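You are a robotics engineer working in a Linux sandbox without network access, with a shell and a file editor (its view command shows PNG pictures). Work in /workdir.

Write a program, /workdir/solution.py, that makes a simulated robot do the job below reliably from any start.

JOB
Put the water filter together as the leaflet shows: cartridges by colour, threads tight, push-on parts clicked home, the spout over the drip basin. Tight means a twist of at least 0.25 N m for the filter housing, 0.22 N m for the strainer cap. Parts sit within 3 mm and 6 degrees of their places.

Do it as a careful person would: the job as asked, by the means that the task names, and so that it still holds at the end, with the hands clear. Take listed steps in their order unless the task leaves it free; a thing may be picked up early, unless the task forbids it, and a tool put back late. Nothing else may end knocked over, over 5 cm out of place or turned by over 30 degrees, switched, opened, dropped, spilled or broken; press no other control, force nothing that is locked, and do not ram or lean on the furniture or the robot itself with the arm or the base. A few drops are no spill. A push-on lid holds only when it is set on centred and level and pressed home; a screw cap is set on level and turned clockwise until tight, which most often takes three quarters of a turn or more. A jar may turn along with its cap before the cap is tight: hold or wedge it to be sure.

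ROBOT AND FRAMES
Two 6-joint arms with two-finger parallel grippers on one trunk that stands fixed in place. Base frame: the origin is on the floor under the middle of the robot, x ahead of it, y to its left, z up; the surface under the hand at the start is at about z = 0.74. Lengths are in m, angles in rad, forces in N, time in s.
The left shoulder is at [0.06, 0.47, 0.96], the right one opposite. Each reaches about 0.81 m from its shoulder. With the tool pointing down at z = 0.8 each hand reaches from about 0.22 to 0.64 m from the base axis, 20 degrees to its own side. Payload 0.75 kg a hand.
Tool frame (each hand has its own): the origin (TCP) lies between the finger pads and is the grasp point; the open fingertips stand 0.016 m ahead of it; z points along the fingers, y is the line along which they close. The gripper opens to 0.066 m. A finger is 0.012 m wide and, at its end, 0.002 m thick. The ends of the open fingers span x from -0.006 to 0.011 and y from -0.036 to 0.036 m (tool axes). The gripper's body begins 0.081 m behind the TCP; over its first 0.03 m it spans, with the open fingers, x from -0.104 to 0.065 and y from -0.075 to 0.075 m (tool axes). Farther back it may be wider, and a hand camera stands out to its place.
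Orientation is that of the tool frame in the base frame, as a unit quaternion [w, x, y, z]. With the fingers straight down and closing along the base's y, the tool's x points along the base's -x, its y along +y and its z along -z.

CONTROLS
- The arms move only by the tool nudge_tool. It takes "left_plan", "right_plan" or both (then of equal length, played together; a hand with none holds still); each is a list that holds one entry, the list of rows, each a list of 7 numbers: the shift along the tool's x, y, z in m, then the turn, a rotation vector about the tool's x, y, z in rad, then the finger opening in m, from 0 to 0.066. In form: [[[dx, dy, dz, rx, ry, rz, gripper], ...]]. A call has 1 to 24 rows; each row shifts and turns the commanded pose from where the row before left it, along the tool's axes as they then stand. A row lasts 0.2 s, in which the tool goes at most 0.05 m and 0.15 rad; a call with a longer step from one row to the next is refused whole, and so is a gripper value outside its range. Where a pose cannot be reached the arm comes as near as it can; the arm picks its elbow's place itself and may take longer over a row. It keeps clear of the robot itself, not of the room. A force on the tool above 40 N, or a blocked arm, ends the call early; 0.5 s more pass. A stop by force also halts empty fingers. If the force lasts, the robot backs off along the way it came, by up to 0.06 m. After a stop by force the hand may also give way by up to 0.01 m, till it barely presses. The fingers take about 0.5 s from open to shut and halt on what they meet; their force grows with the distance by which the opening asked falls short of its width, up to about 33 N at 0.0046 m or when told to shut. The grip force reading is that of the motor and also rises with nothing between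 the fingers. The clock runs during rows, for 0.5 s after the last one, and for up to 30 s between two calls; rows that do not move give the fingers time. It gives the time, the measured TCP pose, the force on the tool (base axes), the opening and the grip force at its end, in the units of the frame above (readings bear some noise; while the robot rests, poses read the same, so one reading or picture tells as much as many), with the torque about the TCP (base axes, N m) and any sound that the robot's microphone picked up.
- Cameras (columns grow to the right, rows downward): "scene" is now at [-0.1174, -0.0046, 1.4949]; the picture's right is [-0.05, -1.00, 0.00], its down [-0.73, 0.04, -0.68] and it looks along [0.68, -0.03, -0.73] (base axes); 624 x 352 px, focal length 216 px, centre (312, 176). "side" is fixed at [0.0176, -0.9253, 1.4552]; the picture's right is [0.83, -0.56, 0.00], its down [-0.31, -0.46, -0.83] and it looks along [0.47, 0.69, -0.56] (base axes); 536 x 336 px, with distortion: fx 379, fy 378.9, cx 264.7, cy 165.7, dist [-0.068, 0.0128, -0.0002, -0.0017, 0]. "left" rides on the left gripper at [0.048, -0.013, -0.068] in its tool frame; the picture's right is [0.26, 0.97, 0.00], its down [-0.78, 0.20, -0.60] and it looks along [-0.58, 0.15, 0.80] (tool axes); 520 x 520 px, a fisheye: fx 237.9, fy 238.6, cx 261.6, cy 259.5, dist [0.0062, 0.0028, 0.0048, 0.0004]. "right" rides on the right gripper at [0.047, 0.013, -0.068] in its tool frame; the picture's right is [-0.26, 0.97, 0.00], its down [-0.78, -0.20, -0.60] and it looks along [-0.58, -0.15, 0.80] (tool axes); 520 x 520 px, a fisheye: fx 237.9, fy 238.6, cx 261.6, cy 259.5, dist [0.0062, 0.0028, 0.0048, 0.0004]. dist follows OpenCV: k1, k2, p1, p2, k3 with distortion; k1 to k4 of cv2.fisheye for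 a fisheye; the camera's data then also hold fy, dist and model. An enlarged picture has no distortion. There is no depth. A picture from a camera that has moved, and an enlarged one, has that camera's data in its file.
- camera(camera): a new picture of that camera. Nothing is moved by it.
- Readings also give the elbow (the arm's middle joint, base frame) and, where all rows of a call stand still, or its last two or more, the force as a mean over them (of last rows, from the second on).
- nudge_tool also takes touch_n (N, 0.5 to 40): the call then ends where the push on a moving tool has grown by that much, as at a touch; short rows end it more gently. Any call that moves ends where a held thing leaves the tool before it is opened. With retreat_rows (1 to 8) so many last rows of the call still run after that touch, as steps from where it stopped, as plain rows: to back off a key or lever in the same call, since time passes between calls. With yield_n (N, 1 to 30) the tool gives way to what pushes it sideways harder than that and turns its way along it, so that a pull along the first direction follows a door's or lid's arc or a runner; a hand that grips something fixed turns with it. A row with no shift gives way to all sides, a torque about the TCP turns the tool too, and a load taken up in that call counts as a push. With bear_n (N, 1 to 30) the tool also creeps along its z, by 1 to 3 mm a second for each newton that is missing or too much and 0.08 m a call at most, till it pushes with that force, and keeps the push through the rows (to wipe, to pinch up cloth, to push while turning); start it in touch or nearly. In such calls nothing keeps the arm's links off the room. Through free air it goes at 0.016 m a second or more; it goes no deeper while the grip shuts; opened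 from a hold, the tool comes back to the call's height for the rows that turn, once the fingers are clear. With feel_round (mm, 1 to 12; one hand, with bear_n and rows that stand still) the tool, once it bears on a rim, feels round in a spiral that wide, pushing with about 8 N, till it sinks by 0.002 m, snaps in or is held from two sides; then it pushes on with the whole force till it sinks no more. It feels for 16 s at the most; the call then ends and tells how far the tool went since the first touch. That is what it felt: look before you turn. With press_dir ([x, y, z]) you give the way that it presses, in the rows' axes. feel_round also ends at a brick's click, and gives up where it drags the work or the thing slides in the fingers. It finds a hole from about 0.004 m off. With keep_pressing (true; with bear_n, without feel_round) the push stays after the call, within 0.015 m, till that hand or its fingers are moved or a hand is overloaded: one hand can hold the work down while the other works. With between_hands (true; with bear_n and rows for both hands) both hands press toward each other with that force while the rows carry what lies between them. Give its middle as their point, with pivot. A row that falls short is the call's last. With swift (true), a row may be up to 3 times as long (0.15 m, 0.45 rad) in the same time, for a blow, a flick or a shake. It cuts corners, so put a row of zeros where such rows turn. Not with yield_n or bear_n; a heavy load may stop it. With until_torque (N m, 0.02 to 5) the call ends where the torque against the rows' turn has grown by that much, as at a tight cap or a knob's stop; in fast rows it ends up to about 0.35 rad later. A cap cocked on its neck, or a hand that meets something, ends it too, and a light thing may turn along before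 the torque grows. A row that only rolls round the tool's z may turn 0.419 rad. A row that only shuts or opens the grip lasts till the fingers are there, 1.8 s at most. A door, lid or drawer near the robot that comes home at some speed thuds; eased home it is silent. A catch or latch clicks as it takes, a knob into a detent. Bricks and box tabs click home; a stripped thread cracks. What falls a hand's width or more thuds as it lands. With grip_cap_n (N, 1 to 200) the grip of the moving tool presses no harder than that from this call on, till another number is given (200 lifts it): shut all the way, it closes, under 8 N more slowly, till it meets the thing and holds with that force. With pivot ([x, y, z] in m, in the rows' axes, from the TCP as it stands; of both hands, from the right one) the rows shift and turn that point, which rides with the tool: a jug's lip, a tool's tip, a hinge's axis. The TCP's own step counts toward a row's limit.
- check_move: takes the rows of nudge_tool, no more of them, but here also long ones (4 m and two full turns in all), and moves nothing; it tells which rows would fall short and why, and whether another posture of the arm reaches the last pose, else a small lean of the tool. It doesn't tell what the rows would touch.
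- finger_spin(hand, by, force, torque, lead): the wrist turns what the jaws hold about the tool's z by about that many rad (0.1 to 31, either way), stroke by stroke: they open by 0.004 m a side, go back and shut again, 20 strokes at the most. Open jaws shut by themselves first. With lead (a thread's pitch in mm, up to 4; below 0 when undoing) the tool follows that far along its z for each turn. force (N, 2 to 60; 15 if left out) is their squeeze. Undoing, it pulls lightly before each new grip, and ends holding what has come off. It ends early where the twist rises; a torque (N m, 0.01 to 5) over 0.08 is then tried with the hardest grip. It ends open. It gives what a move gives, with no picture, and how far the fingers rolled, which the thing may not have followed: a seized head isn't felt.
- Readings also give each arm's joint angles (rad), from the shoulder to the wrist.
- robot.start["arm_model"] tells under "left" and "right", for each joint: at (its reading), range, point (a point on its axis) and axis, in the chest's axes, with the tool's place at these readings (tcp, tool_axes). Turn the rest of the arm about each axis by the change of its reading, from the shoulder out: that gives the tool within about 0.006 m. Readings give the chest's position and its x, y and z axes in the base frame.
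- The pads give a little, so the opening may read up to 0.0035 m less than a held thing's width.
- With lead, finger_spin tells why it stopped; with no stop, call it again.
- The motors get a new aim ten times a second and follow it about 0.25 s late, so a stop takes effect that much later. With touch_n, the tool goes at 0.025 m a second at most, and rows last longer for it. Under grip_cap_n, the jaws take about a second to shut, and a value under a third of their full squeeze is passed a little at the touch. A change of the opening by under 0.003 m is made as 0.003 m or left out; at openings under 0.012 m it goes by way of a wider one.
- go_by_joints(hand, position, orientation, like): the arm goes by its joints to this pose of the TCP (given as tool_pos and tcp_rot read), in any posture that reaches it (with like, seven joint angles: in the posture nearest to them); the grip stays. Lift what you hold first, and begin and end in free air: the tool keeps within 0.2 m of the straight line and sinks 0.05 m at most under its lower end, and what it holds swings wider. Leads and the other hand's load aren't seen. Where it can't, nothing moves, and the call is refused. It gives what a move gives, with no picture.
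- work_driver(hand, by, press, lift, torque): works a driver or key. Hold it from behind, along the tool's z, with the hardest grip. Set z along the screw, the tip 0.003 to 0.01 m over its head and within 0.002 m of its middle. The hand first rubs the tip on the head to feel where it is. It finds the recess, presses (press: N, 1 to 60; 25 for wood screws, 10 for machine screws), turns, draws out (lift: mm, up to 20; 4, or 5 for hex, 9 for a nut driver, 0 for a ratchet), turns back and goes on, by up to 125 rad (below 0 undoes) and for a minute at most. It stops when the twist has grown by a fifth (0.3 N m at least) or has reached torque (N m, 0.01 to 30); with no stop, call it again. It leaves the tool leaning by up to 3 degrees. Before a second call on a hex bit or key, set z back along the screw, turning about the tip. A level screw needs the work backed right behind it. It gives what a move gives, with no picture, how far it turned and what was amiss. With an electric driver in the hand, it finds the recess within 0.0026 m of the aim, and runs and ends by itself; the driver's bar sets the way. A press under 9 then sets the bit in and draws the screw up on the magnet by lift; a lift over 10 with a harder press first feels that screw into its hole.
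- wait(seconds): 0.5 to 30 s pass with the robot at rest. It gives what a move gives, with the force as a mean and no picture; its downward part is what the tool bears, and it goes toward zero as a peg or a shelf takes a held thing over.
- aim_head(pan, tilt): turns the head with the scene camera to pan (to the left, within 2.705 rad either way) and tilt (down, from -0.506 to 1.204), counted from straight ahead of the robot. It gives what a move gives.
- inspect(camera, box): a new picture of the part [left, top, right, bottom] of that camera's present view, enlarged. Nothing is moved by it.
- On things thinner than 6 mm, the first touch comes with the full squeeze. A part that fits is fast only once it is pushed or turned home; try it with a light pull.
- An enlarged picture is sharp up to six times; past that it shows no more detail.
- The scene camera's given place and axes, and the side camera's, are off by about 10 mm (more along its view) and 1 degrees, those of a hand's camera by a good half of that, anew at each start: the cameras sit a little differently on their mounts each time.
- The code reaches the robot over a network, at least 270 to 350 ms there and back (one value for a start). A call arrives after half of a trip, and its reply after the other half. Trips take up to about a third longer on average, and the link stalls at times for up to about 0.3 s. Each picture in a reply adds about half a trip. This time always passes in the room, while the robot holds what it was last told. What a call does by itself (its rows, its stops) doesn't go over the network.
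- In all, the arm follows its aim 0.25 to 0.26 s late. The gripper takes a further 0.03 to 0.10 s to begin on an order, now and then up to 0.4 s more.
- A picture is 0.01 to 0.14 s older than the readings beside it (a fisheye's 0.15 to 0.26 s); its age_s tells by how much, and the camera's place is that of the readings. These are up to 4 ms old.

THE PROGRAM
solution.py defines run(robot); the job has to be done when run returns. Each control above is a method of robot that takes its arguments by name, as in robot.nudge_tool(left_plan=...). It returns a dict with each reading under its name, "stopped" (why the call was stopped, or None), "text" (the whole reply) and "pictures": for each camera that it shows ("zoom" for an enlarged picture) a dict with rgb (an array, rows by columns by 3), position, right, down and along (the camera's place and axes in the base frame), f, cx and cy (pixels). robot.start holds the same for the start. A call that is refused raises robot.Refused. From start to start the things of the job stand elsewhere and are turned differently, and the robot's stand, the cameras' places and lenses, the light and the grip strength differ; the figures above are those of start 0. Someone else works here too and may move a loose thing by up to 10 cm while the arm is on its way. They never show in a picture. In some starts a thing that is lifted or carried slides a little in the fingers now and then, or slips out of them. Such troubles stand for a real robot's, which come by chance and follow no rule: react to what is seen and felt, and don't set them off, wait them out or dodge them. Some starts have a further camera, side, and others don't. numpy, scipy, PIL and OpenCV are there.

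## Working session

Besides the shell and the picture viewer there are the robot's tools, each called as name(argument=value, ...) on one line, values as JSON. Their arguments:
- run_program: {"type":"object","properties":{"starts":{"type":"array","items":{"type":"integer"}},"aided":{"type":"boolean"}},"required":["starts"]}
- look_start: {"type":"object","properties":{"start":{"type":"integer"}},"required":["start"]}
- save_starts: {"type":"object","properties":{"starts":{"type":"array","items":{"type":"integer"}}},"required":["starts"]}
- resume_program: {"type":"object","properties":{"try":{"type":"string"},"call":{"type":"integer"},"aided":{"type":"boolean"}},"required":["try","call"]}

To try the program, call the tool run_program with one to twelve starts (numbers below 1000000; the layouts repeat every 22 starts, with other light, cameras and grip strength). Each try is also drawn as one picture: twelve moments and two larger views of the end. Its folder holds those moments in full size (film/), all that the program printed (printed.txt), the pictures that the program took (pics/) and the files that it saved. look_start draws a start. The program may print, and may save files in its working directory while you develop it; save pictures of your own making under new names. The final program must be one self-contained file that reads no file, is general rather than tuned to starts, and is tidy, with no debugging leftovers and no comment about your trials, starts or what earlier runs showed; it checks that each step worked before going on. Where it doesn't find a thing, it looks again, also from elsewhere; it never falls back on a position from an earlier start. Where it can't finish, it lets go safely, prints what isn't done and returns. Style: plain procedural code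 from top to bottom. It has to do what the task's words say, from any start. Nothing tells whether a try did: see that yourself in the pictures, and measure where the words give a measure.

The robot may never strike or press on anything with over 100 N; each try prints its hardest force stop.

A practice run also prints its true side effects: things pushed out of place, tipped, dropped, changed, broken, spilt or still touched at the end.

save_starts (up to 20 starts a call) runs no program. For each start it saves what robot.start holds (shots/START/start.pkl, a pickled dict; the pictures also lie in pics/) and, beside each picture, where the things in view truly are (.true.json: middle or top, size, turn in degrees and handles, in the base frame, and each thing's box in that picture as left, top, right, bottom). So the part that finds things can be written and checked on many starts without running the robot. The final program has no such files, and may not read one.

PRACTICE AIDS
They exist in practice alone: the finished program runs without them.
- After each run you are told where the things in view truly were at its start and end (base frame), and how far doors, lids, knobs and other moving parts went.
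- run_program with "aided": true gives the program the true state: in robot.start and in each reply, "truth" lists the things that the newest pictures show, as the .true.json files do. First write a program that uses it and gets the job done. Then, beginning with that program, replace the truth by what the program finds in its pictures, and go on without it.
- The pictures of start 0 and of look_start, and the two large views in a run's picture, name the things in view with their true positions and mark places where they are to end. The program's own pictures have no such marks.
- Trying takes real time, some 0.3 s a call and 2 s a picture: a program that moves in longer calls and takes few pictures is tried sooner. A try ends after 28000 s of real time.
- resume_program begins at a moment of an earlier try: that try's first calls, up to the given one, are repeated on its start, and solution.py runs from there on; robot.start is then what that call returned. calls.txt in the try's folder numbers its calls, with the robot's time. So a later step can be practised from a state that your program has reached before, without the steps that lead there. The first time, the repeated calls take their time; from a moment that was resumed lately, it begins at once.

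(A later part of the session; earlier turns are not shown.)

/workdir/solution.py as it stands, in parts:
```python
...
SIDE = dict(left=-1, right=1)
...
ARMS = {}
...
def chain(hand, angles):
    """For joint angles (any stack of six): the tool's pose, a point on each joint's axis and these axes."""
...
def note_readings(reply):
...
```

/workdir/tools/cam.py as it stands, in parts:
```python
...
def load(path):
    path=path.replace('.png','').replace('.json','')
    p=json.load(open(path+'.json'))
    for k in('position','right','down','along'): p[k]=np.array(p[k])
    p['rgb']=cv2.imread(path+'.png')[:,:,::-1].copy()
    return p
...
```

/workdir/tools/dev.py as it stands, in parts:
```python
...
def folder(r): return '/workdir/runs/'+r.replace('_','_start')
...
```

```bash
cd /workdir; cat > tools/seq2.py <<'EOF'
exec(open('/workdir/tools/dev.py').read())
C=pickle.load(open(folder(sys.argv[1])+'/calls.pkl','rb'))
for h in SIDE: ARMS[h]={}
prev=None
for i,c in enumerate(C):
    if int(sys.argv[2])<=c['n']<=int(sys.argv[3]) and c['name']=='nudge_tool':
        h='left' if 'left_plan' in c['kw'] else 'right'; r=c['reply']; rows=np.array(c['kw'][h+'_plan'][0]); note_readings(r); a=ARMS[h]; aim=C[i+1]['aim'][h]
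        f=lambda v,k=1e3,d=1:' '.join(('%%5.%df'%d)%x for x in np.ravel(v)*k)
        if prev is not None: print(c['n'],'r%d'%len(rows),'t%.1f'%(r['clock']-prev[3]),'cmd',f((chain(h,aim)[0]-chain(h,prev[0])[0])[:3,3]),'got',f((a['read']-prev[2])[:3,3]),'|daim',f(aim-prev[0]),'|dq',f(a['angles']-prev[1]),'|F',f(a['wrench'][:3],1,0))
        prev=aim,a['angles'],a['read'],r['clock']
EOF
python3 tools/seq2.py 022_69 122 143; cat runs/019_start0/solution.py | sed -n '/^def run/,$p' | tail -25
```

```text
123 r6 t2.1 cmd   4.0   3.6  -0.7 got   7.7   3.5   3.8 |daim   9.1  19.0 -37.8  -2.8  35.3   8.9 |dq  14.1  17.7 -49.0  -8.4  36.4  13.5 |F    13    -9    -3
126 r2 t2.4 cmd  -1.5  -0.5  -2.0 got  -2.7   0.0  -3.3 |daim  -2.3  -1.8  10.4   0.9  -8.5  -2.8 |dq  -3.2  -3.5  17.8   2.4 -11.8  -2.4 |F    14    -9    -3
127 r2 t1.2 cmd  -1.5  -0.5  -2.0 got  -1.5  -1.2  -2.0 |daim  -2.3  -1.7  10.1   1.0  -8.4  -2.8 |dq  -3.2   0.5   5.9   0.8  -6.4  -1.7 |F    13    -9    -3
128 r2 t1.2 cmd  -1.5  -0.5  -2.0 got  -1.2  -1.1  -1.5 |daim  -2.3  -1.6   9.9   1.0  -8.3  -2.8 |dq  -2.4  -1.2   8.0  -0.8  -9.2  -2.1 |F    12    -9    -3
129 r2 t1.3 cmd  -0.8   0.2  -2.0 got  -2.1   0.9  -2.5 |daim  -0.6  -0.9   8.6   0.3  -7.7  -0.8 |dq  -1.4  -4.3  16.8   2.2 -10.0  -2.5 |F    11    -6    -4
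130 r2 t1.2 cmd  -0.0  -0.0  -2.0 got   0.7  -0.3   0.7 |daim   0.0   2.6   2.0   0.0  -4.5  -0.1 |dq   0.6  -1.1   0.4  -1.2  -3.7   1.1 |F     4    -2    -2
131 r2 t1.2 cmd  -0.1  -0.1  -2.0 got   0.0  -0.4   0.3 |daim  -0.2   2.6   1.9   0.1  -4.5  -0.3 |dq  -1.4  -0.5   0.1   3.4  -1.0  -3.0 |F     1     0    -1
132 r3 t1.4 cmd   0.8  -1.5  12.6 got  -1.6   0.3   2.4 |daim  -1.8 -17.4  -7.5   2.4  13.9  -0.4 |dq  -1.9  -3.4  -3.5   2.7  15.6  -3.0 |F     2    -0    -4
133 r7 t2.2 cmd   5.1   2.2   0.7 got   8.1  -0.4   5.9 |daim   8.8  19.9 -42.6  -4.5  31.8   9.1 |dq   7.9  17.5 -53.6  -3.0  29.7   7.7 |F    13    -9    -3
136 r2 t2.5 cmd  -1.5  -0.5  -2.0 got  -1.5   0.0  -2.0 |daim  -2.3  -1.9  10.5   0.9  -8.6  -2.8 |dq  -1.6  -3.0  12.7   0.9  -9.8  -4.0 |F    12    -9    -2
137 r2 t1.2 cmd  -1.5  -0.5  -2.0 got  -1.8   0.0  -2.8 |daim  -2.3  -1.7  10.3   1.0  -8.5  -2.8 |dq  -1.9  -2.8  15.2   0.8 -12.4  -2.4 |F    13    -9    -3
138 r2 t1.2 cmd  -1.1  -0.6  -2.0 got  -0.2  -1.5   0.4 |daim  -2.0  -0.1   7.1   0.8  -7.0  -2.4 |dq  -2.7  -0.3  -0.0   2.2  -3.4  -3.7 |F    11    -8    -3
139 r2 t1.2 cmd  -0.9   0.3  -2.0 got  -1.9   1.6  -4.4 |daim  -0.4  -1.6  10.0   0.2  -8.4  -0.6 |dq   0.7  -1.8  18.1  -1.4 -12.5   1.1 |F    11    -7    -3
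140 r2 t1.3 cmd  -0.2  -0.3  -2.0 got   0.0  -0.1   0.2 |daim  -0.7   2.6   2.0   0.3  -4.5  -0.8 |dq  -0.1  -0.0  -0.6   0.0   0.6  -0.2 |F    10    -6    -3
141 r2 t1.2 cmd  -0.2  -0.2  -2.0 got   0.3  -0.5   0.3 |daim  -0.5   2.6   1.9   0.3  -4.5  -0.7 |dq  -0.8  -1.0   1.6   1.6  -4.4  -1.5 |F     4    -2    -2
142 r2 t1.2 cmd  -0.1  -0.1  -2.0 got   0.9  -0.5   0.6 |daim  -0.3   2.6   1.9   0.2  -4.5  -0.4 |dq   0.4   0.2  -1.7  -0.8  -3.0  -1.1 |F     7    -4    -2
143 r3 t1.4 cmd   3.3  -0.8  14.9 got  -0.3  -0.4   4.5 |daim   1.9 -18.4 -12.1   0.7  12.6  -2.4 |dq  -0.4  -3.5  -9.7  -1.6  17.1   2.3 |F     1     0    -4
def run(robot):
    robot = DEV['robot'] = Logged(robot)
    meet_arms(robot); h = 'right'; arm = ARMS[h]
    T = pose([0.5, -0.15, 0.86], leaning(36 * DEG, 10 * DEG)); q = solve_chain(h, T)
    e = np.eye(6) * 1e-3
    def by_joints(d): return lambda: settle_aim(robot, h, arm['aim'] + d)
    def nudge(d, **kw): return lambda: send(robot, h, [arm['aim'] + d] * 2, **kw)
    def back(d): return lambda: send(robot, h, [arm['aim'] + 6 * d, arm['aim'] + d, arm['aim'] + d])
    for tag, f, n in (('J fr', by_joints(2 * e[3]), 12), ('J wr', by_joints(2 * e[4]), 12), ('J sh', by_joints(3.6 * e[1]), 12), ('swift fr', nudge(2 * e[3], swift=True), 12),
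                      ('pivot fr', nudge(2 * e[3], pivot=[0, 0, 0]), 12), ('touch fr', nudge(2 * e[3], touch_n=30), 12), ('back fr', back(-2 * e[3]), 12), ('back wr', back(-2 * e[4]), 12)):
        settle_aim(robot, h, solve_chain(h, shifted(T, [0, 0, 0.05])))
        settle_aim(robot, h, q); t0 = robot.clock
        out = []; raw = []
        for k in range(n):
            p = arm['read'][:3, 3].copy(); a = np.array(CALLS[-1]['reply'][h + '_joint angles'])
            f(); out.append(rot_z(-36 * DEG) @ (arm['read'][:3, 3] - p) * 1e3); raw.append((np.array(CALLS[-1]['reply'][h + '_joint angles']) - a)[[0, 1, 3, 4, 5]] * 1e3)
        say(tag, (robot.clock - t0) / n)
        for name, row in zip('rtz', np.array(out).T): say(' ', name, ' '.join('%4.1f' % x for x in row))
        for name, row in zip('wsefp', np.array(raw).T):
            if abs(row).max() > 2.5: say(' ', name, ' '.join('%4.0f' % x for x in row))
    finish()
```

```bash
cd /workdir; wc -l src/*; ls runs | tail -20; ls tools exp
```

```text
   104 src/a_geometry.py
   109 src/b_solids.py
   155 src/c_things.py
   141 src/d_pictures.py
   321 src/e_arm.py
   148 src/f_find.py
   255 src/g_plan.py
   239 src/h_survey.py
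   204 src/i_handling.py
   329 src/j_mounting.py
    81 src/k_run.py
  2086 total
014_start2
014_start3
014_start8
015_start0
016_start0
016_start1
016_start2
016_start3
016_start8
017_start0
018_start0
019_start0
021_start69
021_start70
021_start72
021_start73
022_start69
022_start70
022_start73
022_start77
exp:
devlog.py
e1.py
e2.py
e3.py
e4.py
e5.py
e6.py
e7.py
lib0.py
survey.py
trace.py

tools:
armerr.py
armfit.py
basefit.py
basefit2.py
bases.py
build.py
bundle.py
calls.py
cam.py
colours.py
creepfit.py
dev.py
ed.py
fake.py
findtest.py
fingerfit.py
fr.py
handgrid.py
lg.sh
mont.py
partfit.py
picmap.py
pics.py
plantest.py
plot.py
quant.py
refine.py
refine1.py
refine2.py
refine3.py
seatcheck.py
seq.py
seq2.py
showfit.py
spoutfit.py
spoutfit2.py
stiff.py
stubfit.py
truthparts.py
truthtab.py
```

```bash
cd /workdir; cat src/a_geometry.py src/e_arm.py
```

```text
import functools
import itertools

import cv2
import numpy as np
from scipy.ndimage import distance_transform_edt
from scipy.optimize import least_squares
from scipy.spatial.transform import Rotation

# ---------------------------------------------------------------- poses

DEG = np.pi / 180
UP = np.array([0.0, 0.0, 1.0])


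def turn(vector):
    return cv2.Rodrigues(np.asarray(vector, float))[0]


def turn_vector(R):
    return Rotation.from_matrix(R).as_rotvec()


def rot(axis, angle):
    R = np.zeros(np.shape(angle) + (3, 3))
    i, j = (axis + 1) % 3, (axis + 2) % 3
    R[..., axis, axis] = 1
    R[..., i, i] = R[..., j, j] = np.cos(angle)
    R[..., j, i], R[..., i, j] = np.sin(angle), -np.sin(angle)
    return R


def rot_x(angle):
    return rot(0, angle)


def rot_y(angle):
    return rot(1, angle)


def rot_z(angle):
    return rot(2, angle)


def pose(p=(0, 0, 0), R=np.eye(3)):
    T = np.zeros(np.broadcast_shapes(np.shape(p)[:-1], R.shape[:-2]) + (4, 4))
    T[..., :3, :3], T[..., :3, 3], T[..., 3, 3] = R, p, 1
    return T


def inv(T):
    return np.linalg.inv(T)


def apply(T, points):
    """Points carried by a pose, or by each of a stack of poses."""
    return np.asarray(points, float) @ np.swapaxes(T[..., :3, :3], -1, -2) + (T[:3, 3] if T.ndim == 2 else T[:, None, :3, 3])


def shifted(T, by):
    return pose(by) @ T


def turned_about(centre, R):
    """The motion that turns the room by R about a point."""
    return pose(centre - R @ centre, R)


def unit(v):
    return v / np.maximum(np.linalg.norm(v, axis=-1, keepdims=True), 1e-12)


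def wrap(angle, period=2 * np.pi):
    return (angle + period / 2) % period - period / 2


def heading(v):
    return np.arctan2(v[..., 1], v[..., 0])


def angle_between(a, b):
    return np.arccos(np.clip(unit(a) @ unit(b), -1, 1))


def turn_onto(a, b):
    """The shortest turn that takes direction a to direction b."""
    return turn(unit(np.cross(a, b)) * angle_between(a, b))


def twist(u, centre):
    """The motion that shifts by u[:3] and turns by the rotation vector u[3:] about centre."""
    return shifted(turned_about(centre, turn(u[3:])), u[:3])


def difference(goal, T):
    """The shift and the turn that take pose T to the goal."""
    return np.append(goal[:3, 3] - T[:3, 3], turn_vector(goal[:3, :3] @ T[:3, :3].T))


def levelled(T):
    """The pose with its z axis set straight up."""
    return pose(T[:3, 3], turn_onto(T[:3, 2], UP) @ T[:3, :3])


# ---------------------------------------------------------------- the arms' geometry

SIDE = dict(left=-1, right=1)
UPPER_ARM, FOREARM, HAND_LENGTH = np.array([0.05955, 0, 0.3]), 0.3, 0.1998
ARMS = {}


def shoulder(hand):
    return np.array([0.06, -0.47 * SIDE[hand], 0.96])


def chain(hand, angles):
    """For joint angles (any stack of six): the tool's pose, a point on each joint's axis and these axes."""
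    a = np.moveaxis(np.asarray(angles), -1, 0)
    waist = rot_z(a[0])
    fore = waist @ rot_y(a[1] + a[2])
    rolled = fore @ rot_z(a[3])
    R = rolled @ rot_y(a[4]) @ rot_z(a[5])
    elbow = shoulder(hand) + waist @ rot_y(a[1]) @ UPPER_ARM
    wrist = elbow + FOREARM * fore[..., 2]
    root = 0 * elbow + shoulder(hand)
    axes = [waist[..., 2], waist[..., 1], waist[..., 1], fore[..., 2], rolled[..., 1], R[..., 2]]
    return pose(wrist + HAND_LENGTH * R[..., 2], R), np.stack([root, root, elbow] + 3 * [wrist], -2), np.stack(axes, -2)


def solve_chain(hand, T):
    """The joint angles, elbow up and wrist bent down, for tool poses; nan where out of reach."""
    w = T[..., :3, 3] - HAND_LENGTH * T[..., :3, 2] - shoulder(hand)
    upper, crook = np.linalg.norm(UPPER_ARM), np.arctan2(UPPER_ARM[0], UPPER_ARM[2])
    cosine = (np.sum(w * w, -1) - upper ** 2 - FOREARM ** 2) / (2 * upper * FOREARM)
    bend = np.arccos(np.where(abs(cosine) <= 1, cosine, np.nan))
    raised = np.arctan2(np.hypot(w[..., 0], w[..., 1]), w[..., 2]) - crook
    raised = raised - np.arctan2(FOREARM * np.sin(bend), upper + FOREARM * np.cos(bend))
    M = np.swapaxes(rot_z(heading(w)) @ rot_y(raised + bend + crook), -1, -2) @ T[..., :3, :3]
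    return np.stack([heading(w), raised, bend + crook, heading(M[..., 2]), np.arccos(np.clip(M[..., 2, 2], -1, 1)),
                     np.arctan2(M[..., 2, 1], -M[..., 2, 0])], -1)


def jacobian(hand, angles, point):
    """How each joint shifts a point of the tool and turns the tool."""
    _, points, axes = chain(hand, angles)
    return np.hstack([np.cross(axes, point - points), axes]).T


def loads(hand, angles):
    """The torque of the arm's own weight about each joint."""
    T, points, axes = chain(hand, angles)
    masses = [(1, 8, 0.35 * points[..., 1, :] + 0.65 * points[..., 2, :]), (2, 8, (points[..., 2, :] + points[..., 3, :]) / 2),
              (5, 7, T[..., :3, 3] + T[..., :3, :3] @ [-0.012, 0, -0.105])]
    return sum(weight * np.cross(axes, centre[..., None, :] - points)[..., 2] * -(np.arange(6) <= last).astype(float)
               for last, weight, centre in masses)


# An arm's faults: six joint offsets, six sags under load, the shift of its stand and the turn of its camera.
FAULT_USUAL = np.concatenate([np.zeros(6), [0, 0, 0, -0.01, -0.015, 0], np.zeros(6)])
FAULT_SPREAD = np.concatenate([[0.04, 0.02, 0.02, 0.05, 0.05, 0.05], [1e-6, 0.001, 0.002, 0.01, 0.01, 0.01], [0.02] * 3, [0.008] * 3])


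def true_pose(hand, angles, faults=None):
    """Where the tool really is when the joints read these angles."""
    faults = ARMS[hand]["faults"] if faults is None else faults
    return shifted(chain(hand, angles + faults[:6] + faults[6:12] * loads(hand, angles))[0], faults[12:15])


def angles_for(hand, T):
    """What the joints have to read for the tool to be really at T."""
    faults = ARMS[hand]["faults"]
    angles = solve_chain(hand, shifted(T, -faults[12:15]))
    return angles - faults[:6] - faults[6:12] * loads(hand, angles - faults[:6])


def tool(hand):
    return true_pose(hand, ARMS[hand]["angles"])


def mount(hand, faults=None):
    """The camera's pose in the tool's frame. Its turn is reckoned about the fingertips, whose place in the picture is known."""
    faults = ARMS[hand]["faults"] if faults is None else faults
    return turned_about(np.array([FINGER_X, 0, FINGER_END]), turn(faults[15:])) @ ARMS[hand]["mount"]


def learn_faults(hand):
    """Fits the arm's faults to all places from which its camera has seen the base."""
    arm = ARMS[hand]
    angles, cameras, weights = [np.array(column) for column in zip(*arm["sightings"])]

    def misfit(u):
        faults = FAULT_USUAL + u * FAULT_SPREAD
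        off = cameras @ inv(true_pose(hand, angles, faults) @ mount(hand, faults))
        shift = np.einsum("nij,nj->ni", off[:, :3], cameras[:, :, 3]) - cameras[:, :3, 3]
        return np.append(np.einsum("nij,nj->ni", weights, np.hstack([shift, turn_vector(off[:, :3, :3])])), u)

    best = least_squares(misfit, (arm["faults"] - FAULT_USUAL) / FAULT_SPREAD, loss="soft_l1", f_scale=2)
    arm["faults"] = FAULT_USUAL + best.x * FAULT_SPREAD
    return best.fun[:6 * len(angles)].reshape(-1, 6)


# ---------------------------------------------------------------- moving the arms

DROOP = np.array([0, 0.0027, 0.0023, 0, 0.008, 0])
PLAY = np.array([0.0045, 0.0065, 0.005, 0.001, 0.001, 0.002])
PLAY_PER_LOAD = np.array([0, 0.0008, 0, 0, 0, 0])
SOFTNESS = np.array([0.015, 0.0038, 0.0038, 0.018, 0.014, 0.02])
HEARD = dict(clicks=0)


def quaternion_pose(p, q):
    return pose(p, Rotation.from_quat(np.roll(q, -1)).as_matrix())


def note_readings(reply):
    HEARD["clicks"] += any(word in str(reply.get("heard")) for word in ("snap", "click"))
    for hand, arm in ARMS.items():
        arm["read"] = quaternion_pose(reply[hand + "_tool_pos"], reply[hand + "_tcp_rot"])
        told = np.array(reply[hand + "_joint angles"])[[0, 1, 3, 4, 5, 6]] * ([1, 1, 1, 1, 1, 1] if hand == "right" else [-1, 1, 1, -1, 1, -1])
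        arm["angles"] = told + joint_step(hand, told, arm["read"])
        arm["gap"] = reply[hand + "_finger_gap"]
        arm["wrench"] = np.append(reply.get(hand + "_mean force", reply[hand + "_ft_force"]), reply[hand + "_torque"])


def joint_step(hand, angles, T):
    """The small change of the angles that brings the chain's tool to T."""
    now = chain(hand, angles)[0]
    scale = np.array([1, 1, 1, 0.15, 0.15, 0.15])
    J = jacobian(hand, angles, now[:3, 3]) * scale[:, None]
    return np.linalg.solve(J.T @ J + 1e-4 * np.eye(6), J.T @ (difference(T, now) * scale))


def meet_arms(robot):
    for hand in SIDE:
        ARMS[hand] = dict(faults=FAULT_USUAL, sightings=[], way=np.zeros(6), bias=np.zeros(6), opening=WIDE_OPEN, holds=None)
    note_readings(robot.start)
    for hand, arm in ARMS.items():
        arm["aim"] = arm["angles"].copy()
        arm["lens"] = make_view(robot.start["pictures"][hand])
        arm["told_mount"] = arm["mount"] = inv(arm["read"]) @ arm["lens"]["T"]


def lag(hand, angles, way):
    """How far the joints come to rest from their aim: they droop, and friction holds them back on their way."""
    load = loads(hand, angles)
    return DROOP * load - way * (PLAY + PLAY_PER_LOAD * abs(load))


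def send(robot, hand, aims, **options):
    """Commands the joint angles aims, one row for each (more where the step is too long), and notes the readings."""
    arm, rows = ARMS[hand], []
    before = chain(hand, arm["aim"])[0]
    for T in chain(hand, np.array(aims))[0]:
        step = inv(before) @ T
        turned = turn_vector(step[:3, :3])
        count = int(max(np.linalg.norm(step[:3, 3]) / 0.048, np.linalg.norm(turned) / 0.145)) + 1
        rows += [[*(turn(-turned * k / count) @ step[:3, 3] / count), *(turned / count), arm["opening"]] for k in range(count)]
        before = T
    for first in range(0, len(rows), 24):
        reply = robot.nudge_tool(**{hand + "_plan": [np.array(rows[first:first + 24]).tolist()]}, **options)
        note_readings(reply)
        if reply["stopped"]:
            break
    arm["aim"] = np.array(aims[-1])
    if reply["stopped"] or "out of reach" in reply["text"]:
        settle_aim(robot, hand, arm["angles"] - lag(hand, arm["angles"], 0))
    if "left the tool" in str(reply["stopped"]):
        note_readings(robot.nudge_tool(**{hand + "_plan": [[[0] * 7] * 3]}, grip_cap_n=200))
    return reply


def follow(robot, hand, path, rest=1, free=True, **options):
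    """Takes the joints through the angles of path, one row for each, with their lag allowed for.

    A move that ends in free air tells how much the lag differs from what was expected.
    """
    arm, aims = ARMS[hand], []
    turning_point = arm["angles"]
    for angles in path:
        going = abs(angles - turning_point) > 0.002
        arm["way"] = np.where(going, np.sign(angles - turning_point), arm["way"])
        turning_point = np.where(going, angles, turning_point)
        aims.append(angles - lag(hand, angles, arm["way"]) - arm["bias"])
    reply = send(robot, hand, aims + aims[-1:] * rest, **options)
    if free and not reply["stopped"] and abs(arm["angles"] - path[-1]).max() < 0.04:
        arm["bias"] = np.clip(arm["bias"] + 0.6 * (arm["angles"] - path[-1]), -0.03, 0.03)
    return reply


def settle_aim(robot, hand, angles):
    """Goes to these angles by the joints, after which the commanded pose is known exactly."""
    T = chain(hand, angles)[0]
    told = np.insert(angles, 2, 0) * [SIDE[hand], 1, 1, 1, SIDE[hand], 1, SIDE[hand]]
    try:
        note_readings(robot.go_by_joints(hand=hand, position=T[:3, 3].tolist(), like=told.tolist(),
                                         orientation=np.roll(Rotation.from_matrix(T[:3, :3]).as_quat(), 1).tolist()))
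        ARMS[hand].update(aim=angles, way=np.zeros(6), bias=np.zeros(6))
    except robot.Refused:
        ARMS[hand].update(aim=ARMS[hand]["angles"], way=np.zeros(6), bias=-lag(hand, ARMS[hand]["angles"], 0))


def ease(robot, hand):
    """Takes the push off whatever the hand bears on, so that it doesn't spring when it comes free."""
    arm = ARMS[hand]
    send(robot, hand, [arm["angles"] - lag(hand, arm["angles"], 0.5 * arm["way"]) - arm["bias"]] * 2)


def glide(robot, hand, shift):
    """Shifts the commanded pose without turning it, which the arm follows most exactly."""
    rows = int(np.linalg.norm(shift) / 0.003) + 1
    shares = np.minimum(np.arange(1, rows + 2) / rows, 1)[:, None]
    aims = solve_chain(hand, shifted(chain(hand, ARMS[hand]["aim"])[0], shares * shift))
    if not np.isnan(aims).any():
        send(robot, hand, aims)


def creep(robot, hand, step, rows=1):
    """Moves the joints by a small step from where they are, taking up the play of those that turn round."""
    arm = ARMS[hand]
    way = np.where(step != 0, np.sign(step), arm["way"])
    start = arm["aim"] + 0.9 * (lag(hand, arm["angles"], arm["way"]) - lag(hand, arm["angles"], way))
    arm["way"] = way
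    return send(robot, hand, [start + step * min(k / rows, 1) for k in range(1, rows + 2)])


def correct(robot, hand, goal, point, within):
    """One step that brings a point riding with the tool towards its goal, sparing joints that would move too little.

    within is what counts as near enough sideways, in height and in tilt. Returns False if it is near enough already.
    """
    arm = ARMS[hand]
    scale = 1 / np.repeat(within, [2, 1, 3])
    now = tool(hand) @ pose(point)
    error = difference(goal @ pose(point), now)
    rows = int(np.linalg.norm(error[:3]) / 0.003) + 1
    error = error * scale
    if max(np.hypot(*error[:2]), abs(error[2]), np.linalg.norm(error[3:])) < 1:
        return False
    J = jacobian(hand, arm["angles"], now[:3, 3]) * scale[:, None]
    options = []
    for moving in itertools.product((False, True), repeat=6):
        step = np.linalg.solve((J * moving).T @ (J * moving) + np.eye(6) / (0.02 * rows) ** 2, (J * moving).T @ error)
        doubt = np.where(step * arm["way"] > 0, 0.0003, 0.15 * PLAY + 0.0003) * moving
        options.append((np.sum((error - J @ step) ** 2) + np.sum((J * doubt) ** 2), step))
    creep(robot, hand, min(options, key=lambda option: option[0])[1], rows)
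    return True


def trim(robot, hand, goal, point, within=(0.001, 0.0012, 1.5 * DEG)):
    for _ in range(3):
        if not correct(robot, hand, goal, point, within):
            break


def push(robot, hand, point, force):
    """Pushes straight down through a point of the tool, by aiming each soft joint beyond where it is, and eases off."""
    arm = ARMS[hand]
    torques = jacobian(hand, arm["angles"], apply(tool(hand), point))[:3].T @ (-force * UP)
    full = arm["angles"] - lag(hand, arm["angles"], np.tanh(torques)) - arm["bias"] + SOFTNESS * torques
    send(robot, hand, [*np.linspace(arm["aim"], full, 8), full, full, full])
    send(robot, hand, np.linspace(arm["aim"], arm["angles"] - lag(hand, arm["angles"], 0) - arm["bias"], 5))
    arm["way"] = np.zeros(6)


def set_opening(robot, hand, opening, **options):
    ARMS[hand]["opening"] = float(np.clip(opening, 0, WIDE_OPEN))
    send(robot, hand, [ARMS[hand]["aim"]] * 2, **options)


def joint_line(hand, start, end, pace=1.0):
    """Angles from start to end, one for each row, setting off and arriving gently."""
    poses = chain(hand, np.linspace(start, end, 9))[0]
    steps = inv(poses[:-1]) @ poses[1:]
    rows = 8 * max(np.linalg.norm(steps[:, :3, 3], axis=1).max() / 0.042, np.linalg.norm(turn_vector(steps[:, :3, :3]), axis=1).max() / 0.12,
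                   abs(end - start).max() / 1.2) / pace
    speed = np.minimum(1, np.minimum(np.arange(1, int(rows) + 4), np.arange(int(rows) + 3, 0, -1)) / 2.5)
    return start + (end - start) * (np.cumsum(speed) / speed.sum())[:, None]


def straight_line(start, end, stride):
    """Poses from start to end, one for each row."""
    step = difference(end, start)
    count = int(max(np.linalg.norm(step[:3]), 0.3 * np.linalg.norm(step[3:])) / stride) + 1
    return np.array([twist(step * k / count, start[:3, 3]) @ start for k in range(1, count + 1)])


def slide(robot, hand, *goals, stride=0.012):
    """Moves the tool straight to each of the goals. Where something holds it back it eases off, and the result is False."""
    path = np.vstack([angles_for(hand, straight_line(a, b, stride)) for a, b in zip((tool(hand), *goals), goals)])
    path = path[~np.isnan(path).any(1)]
    if not len(path) or follow(robot, hand, path)["stopped"]:
        return False
    if np.linalg.norm((tool(hand) - true_pose(hand, path[-1]))[:3, 3]) > 0.012:
        ARMS[hand]["bias"] = np.zeros(6)
        ease(robot, hand)
        return False
    return True


# ---------------------------------------------------------------- the hands' cameras


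def hand_view(hand, picture):
    view = make_view(picture)
    read = view["T"] @ inv(ARMS[hand]["told_mount"])
    view["angles"] = ARMS[hand]["angles"] + joint_step(hand, ARMS[hand]["angles"], read)
    view["tool"] = true_pose(hand, view["angles"])
    view["T"] = view["tool"] @ mount(hand)
    return view


def look(robot, hand):
    return hand_view(hand, robot.camera(camera=hand)["pictures"][hand])


def look_closely(robot, hand, points):
    """An enlarged picture from a hand's camera that shows these points."""
    pixels = project(dict(ARMS[hand]["lens"], T=tool(hand) @ mount(hand)), points)
    low, high = pixels.min(0), pixels.max(0)
    half = np.clip((high - low).max() / 2 + 12, 105, 150)
    middle = np.clip((low + high) / 2, half + 1, 519 - half)
    reply = robot.inspect(camera=hand, box=np.append(middle - half, middle + half).tolist())
    return hand_view(hand, reply["pictures"]["zoom"])
```

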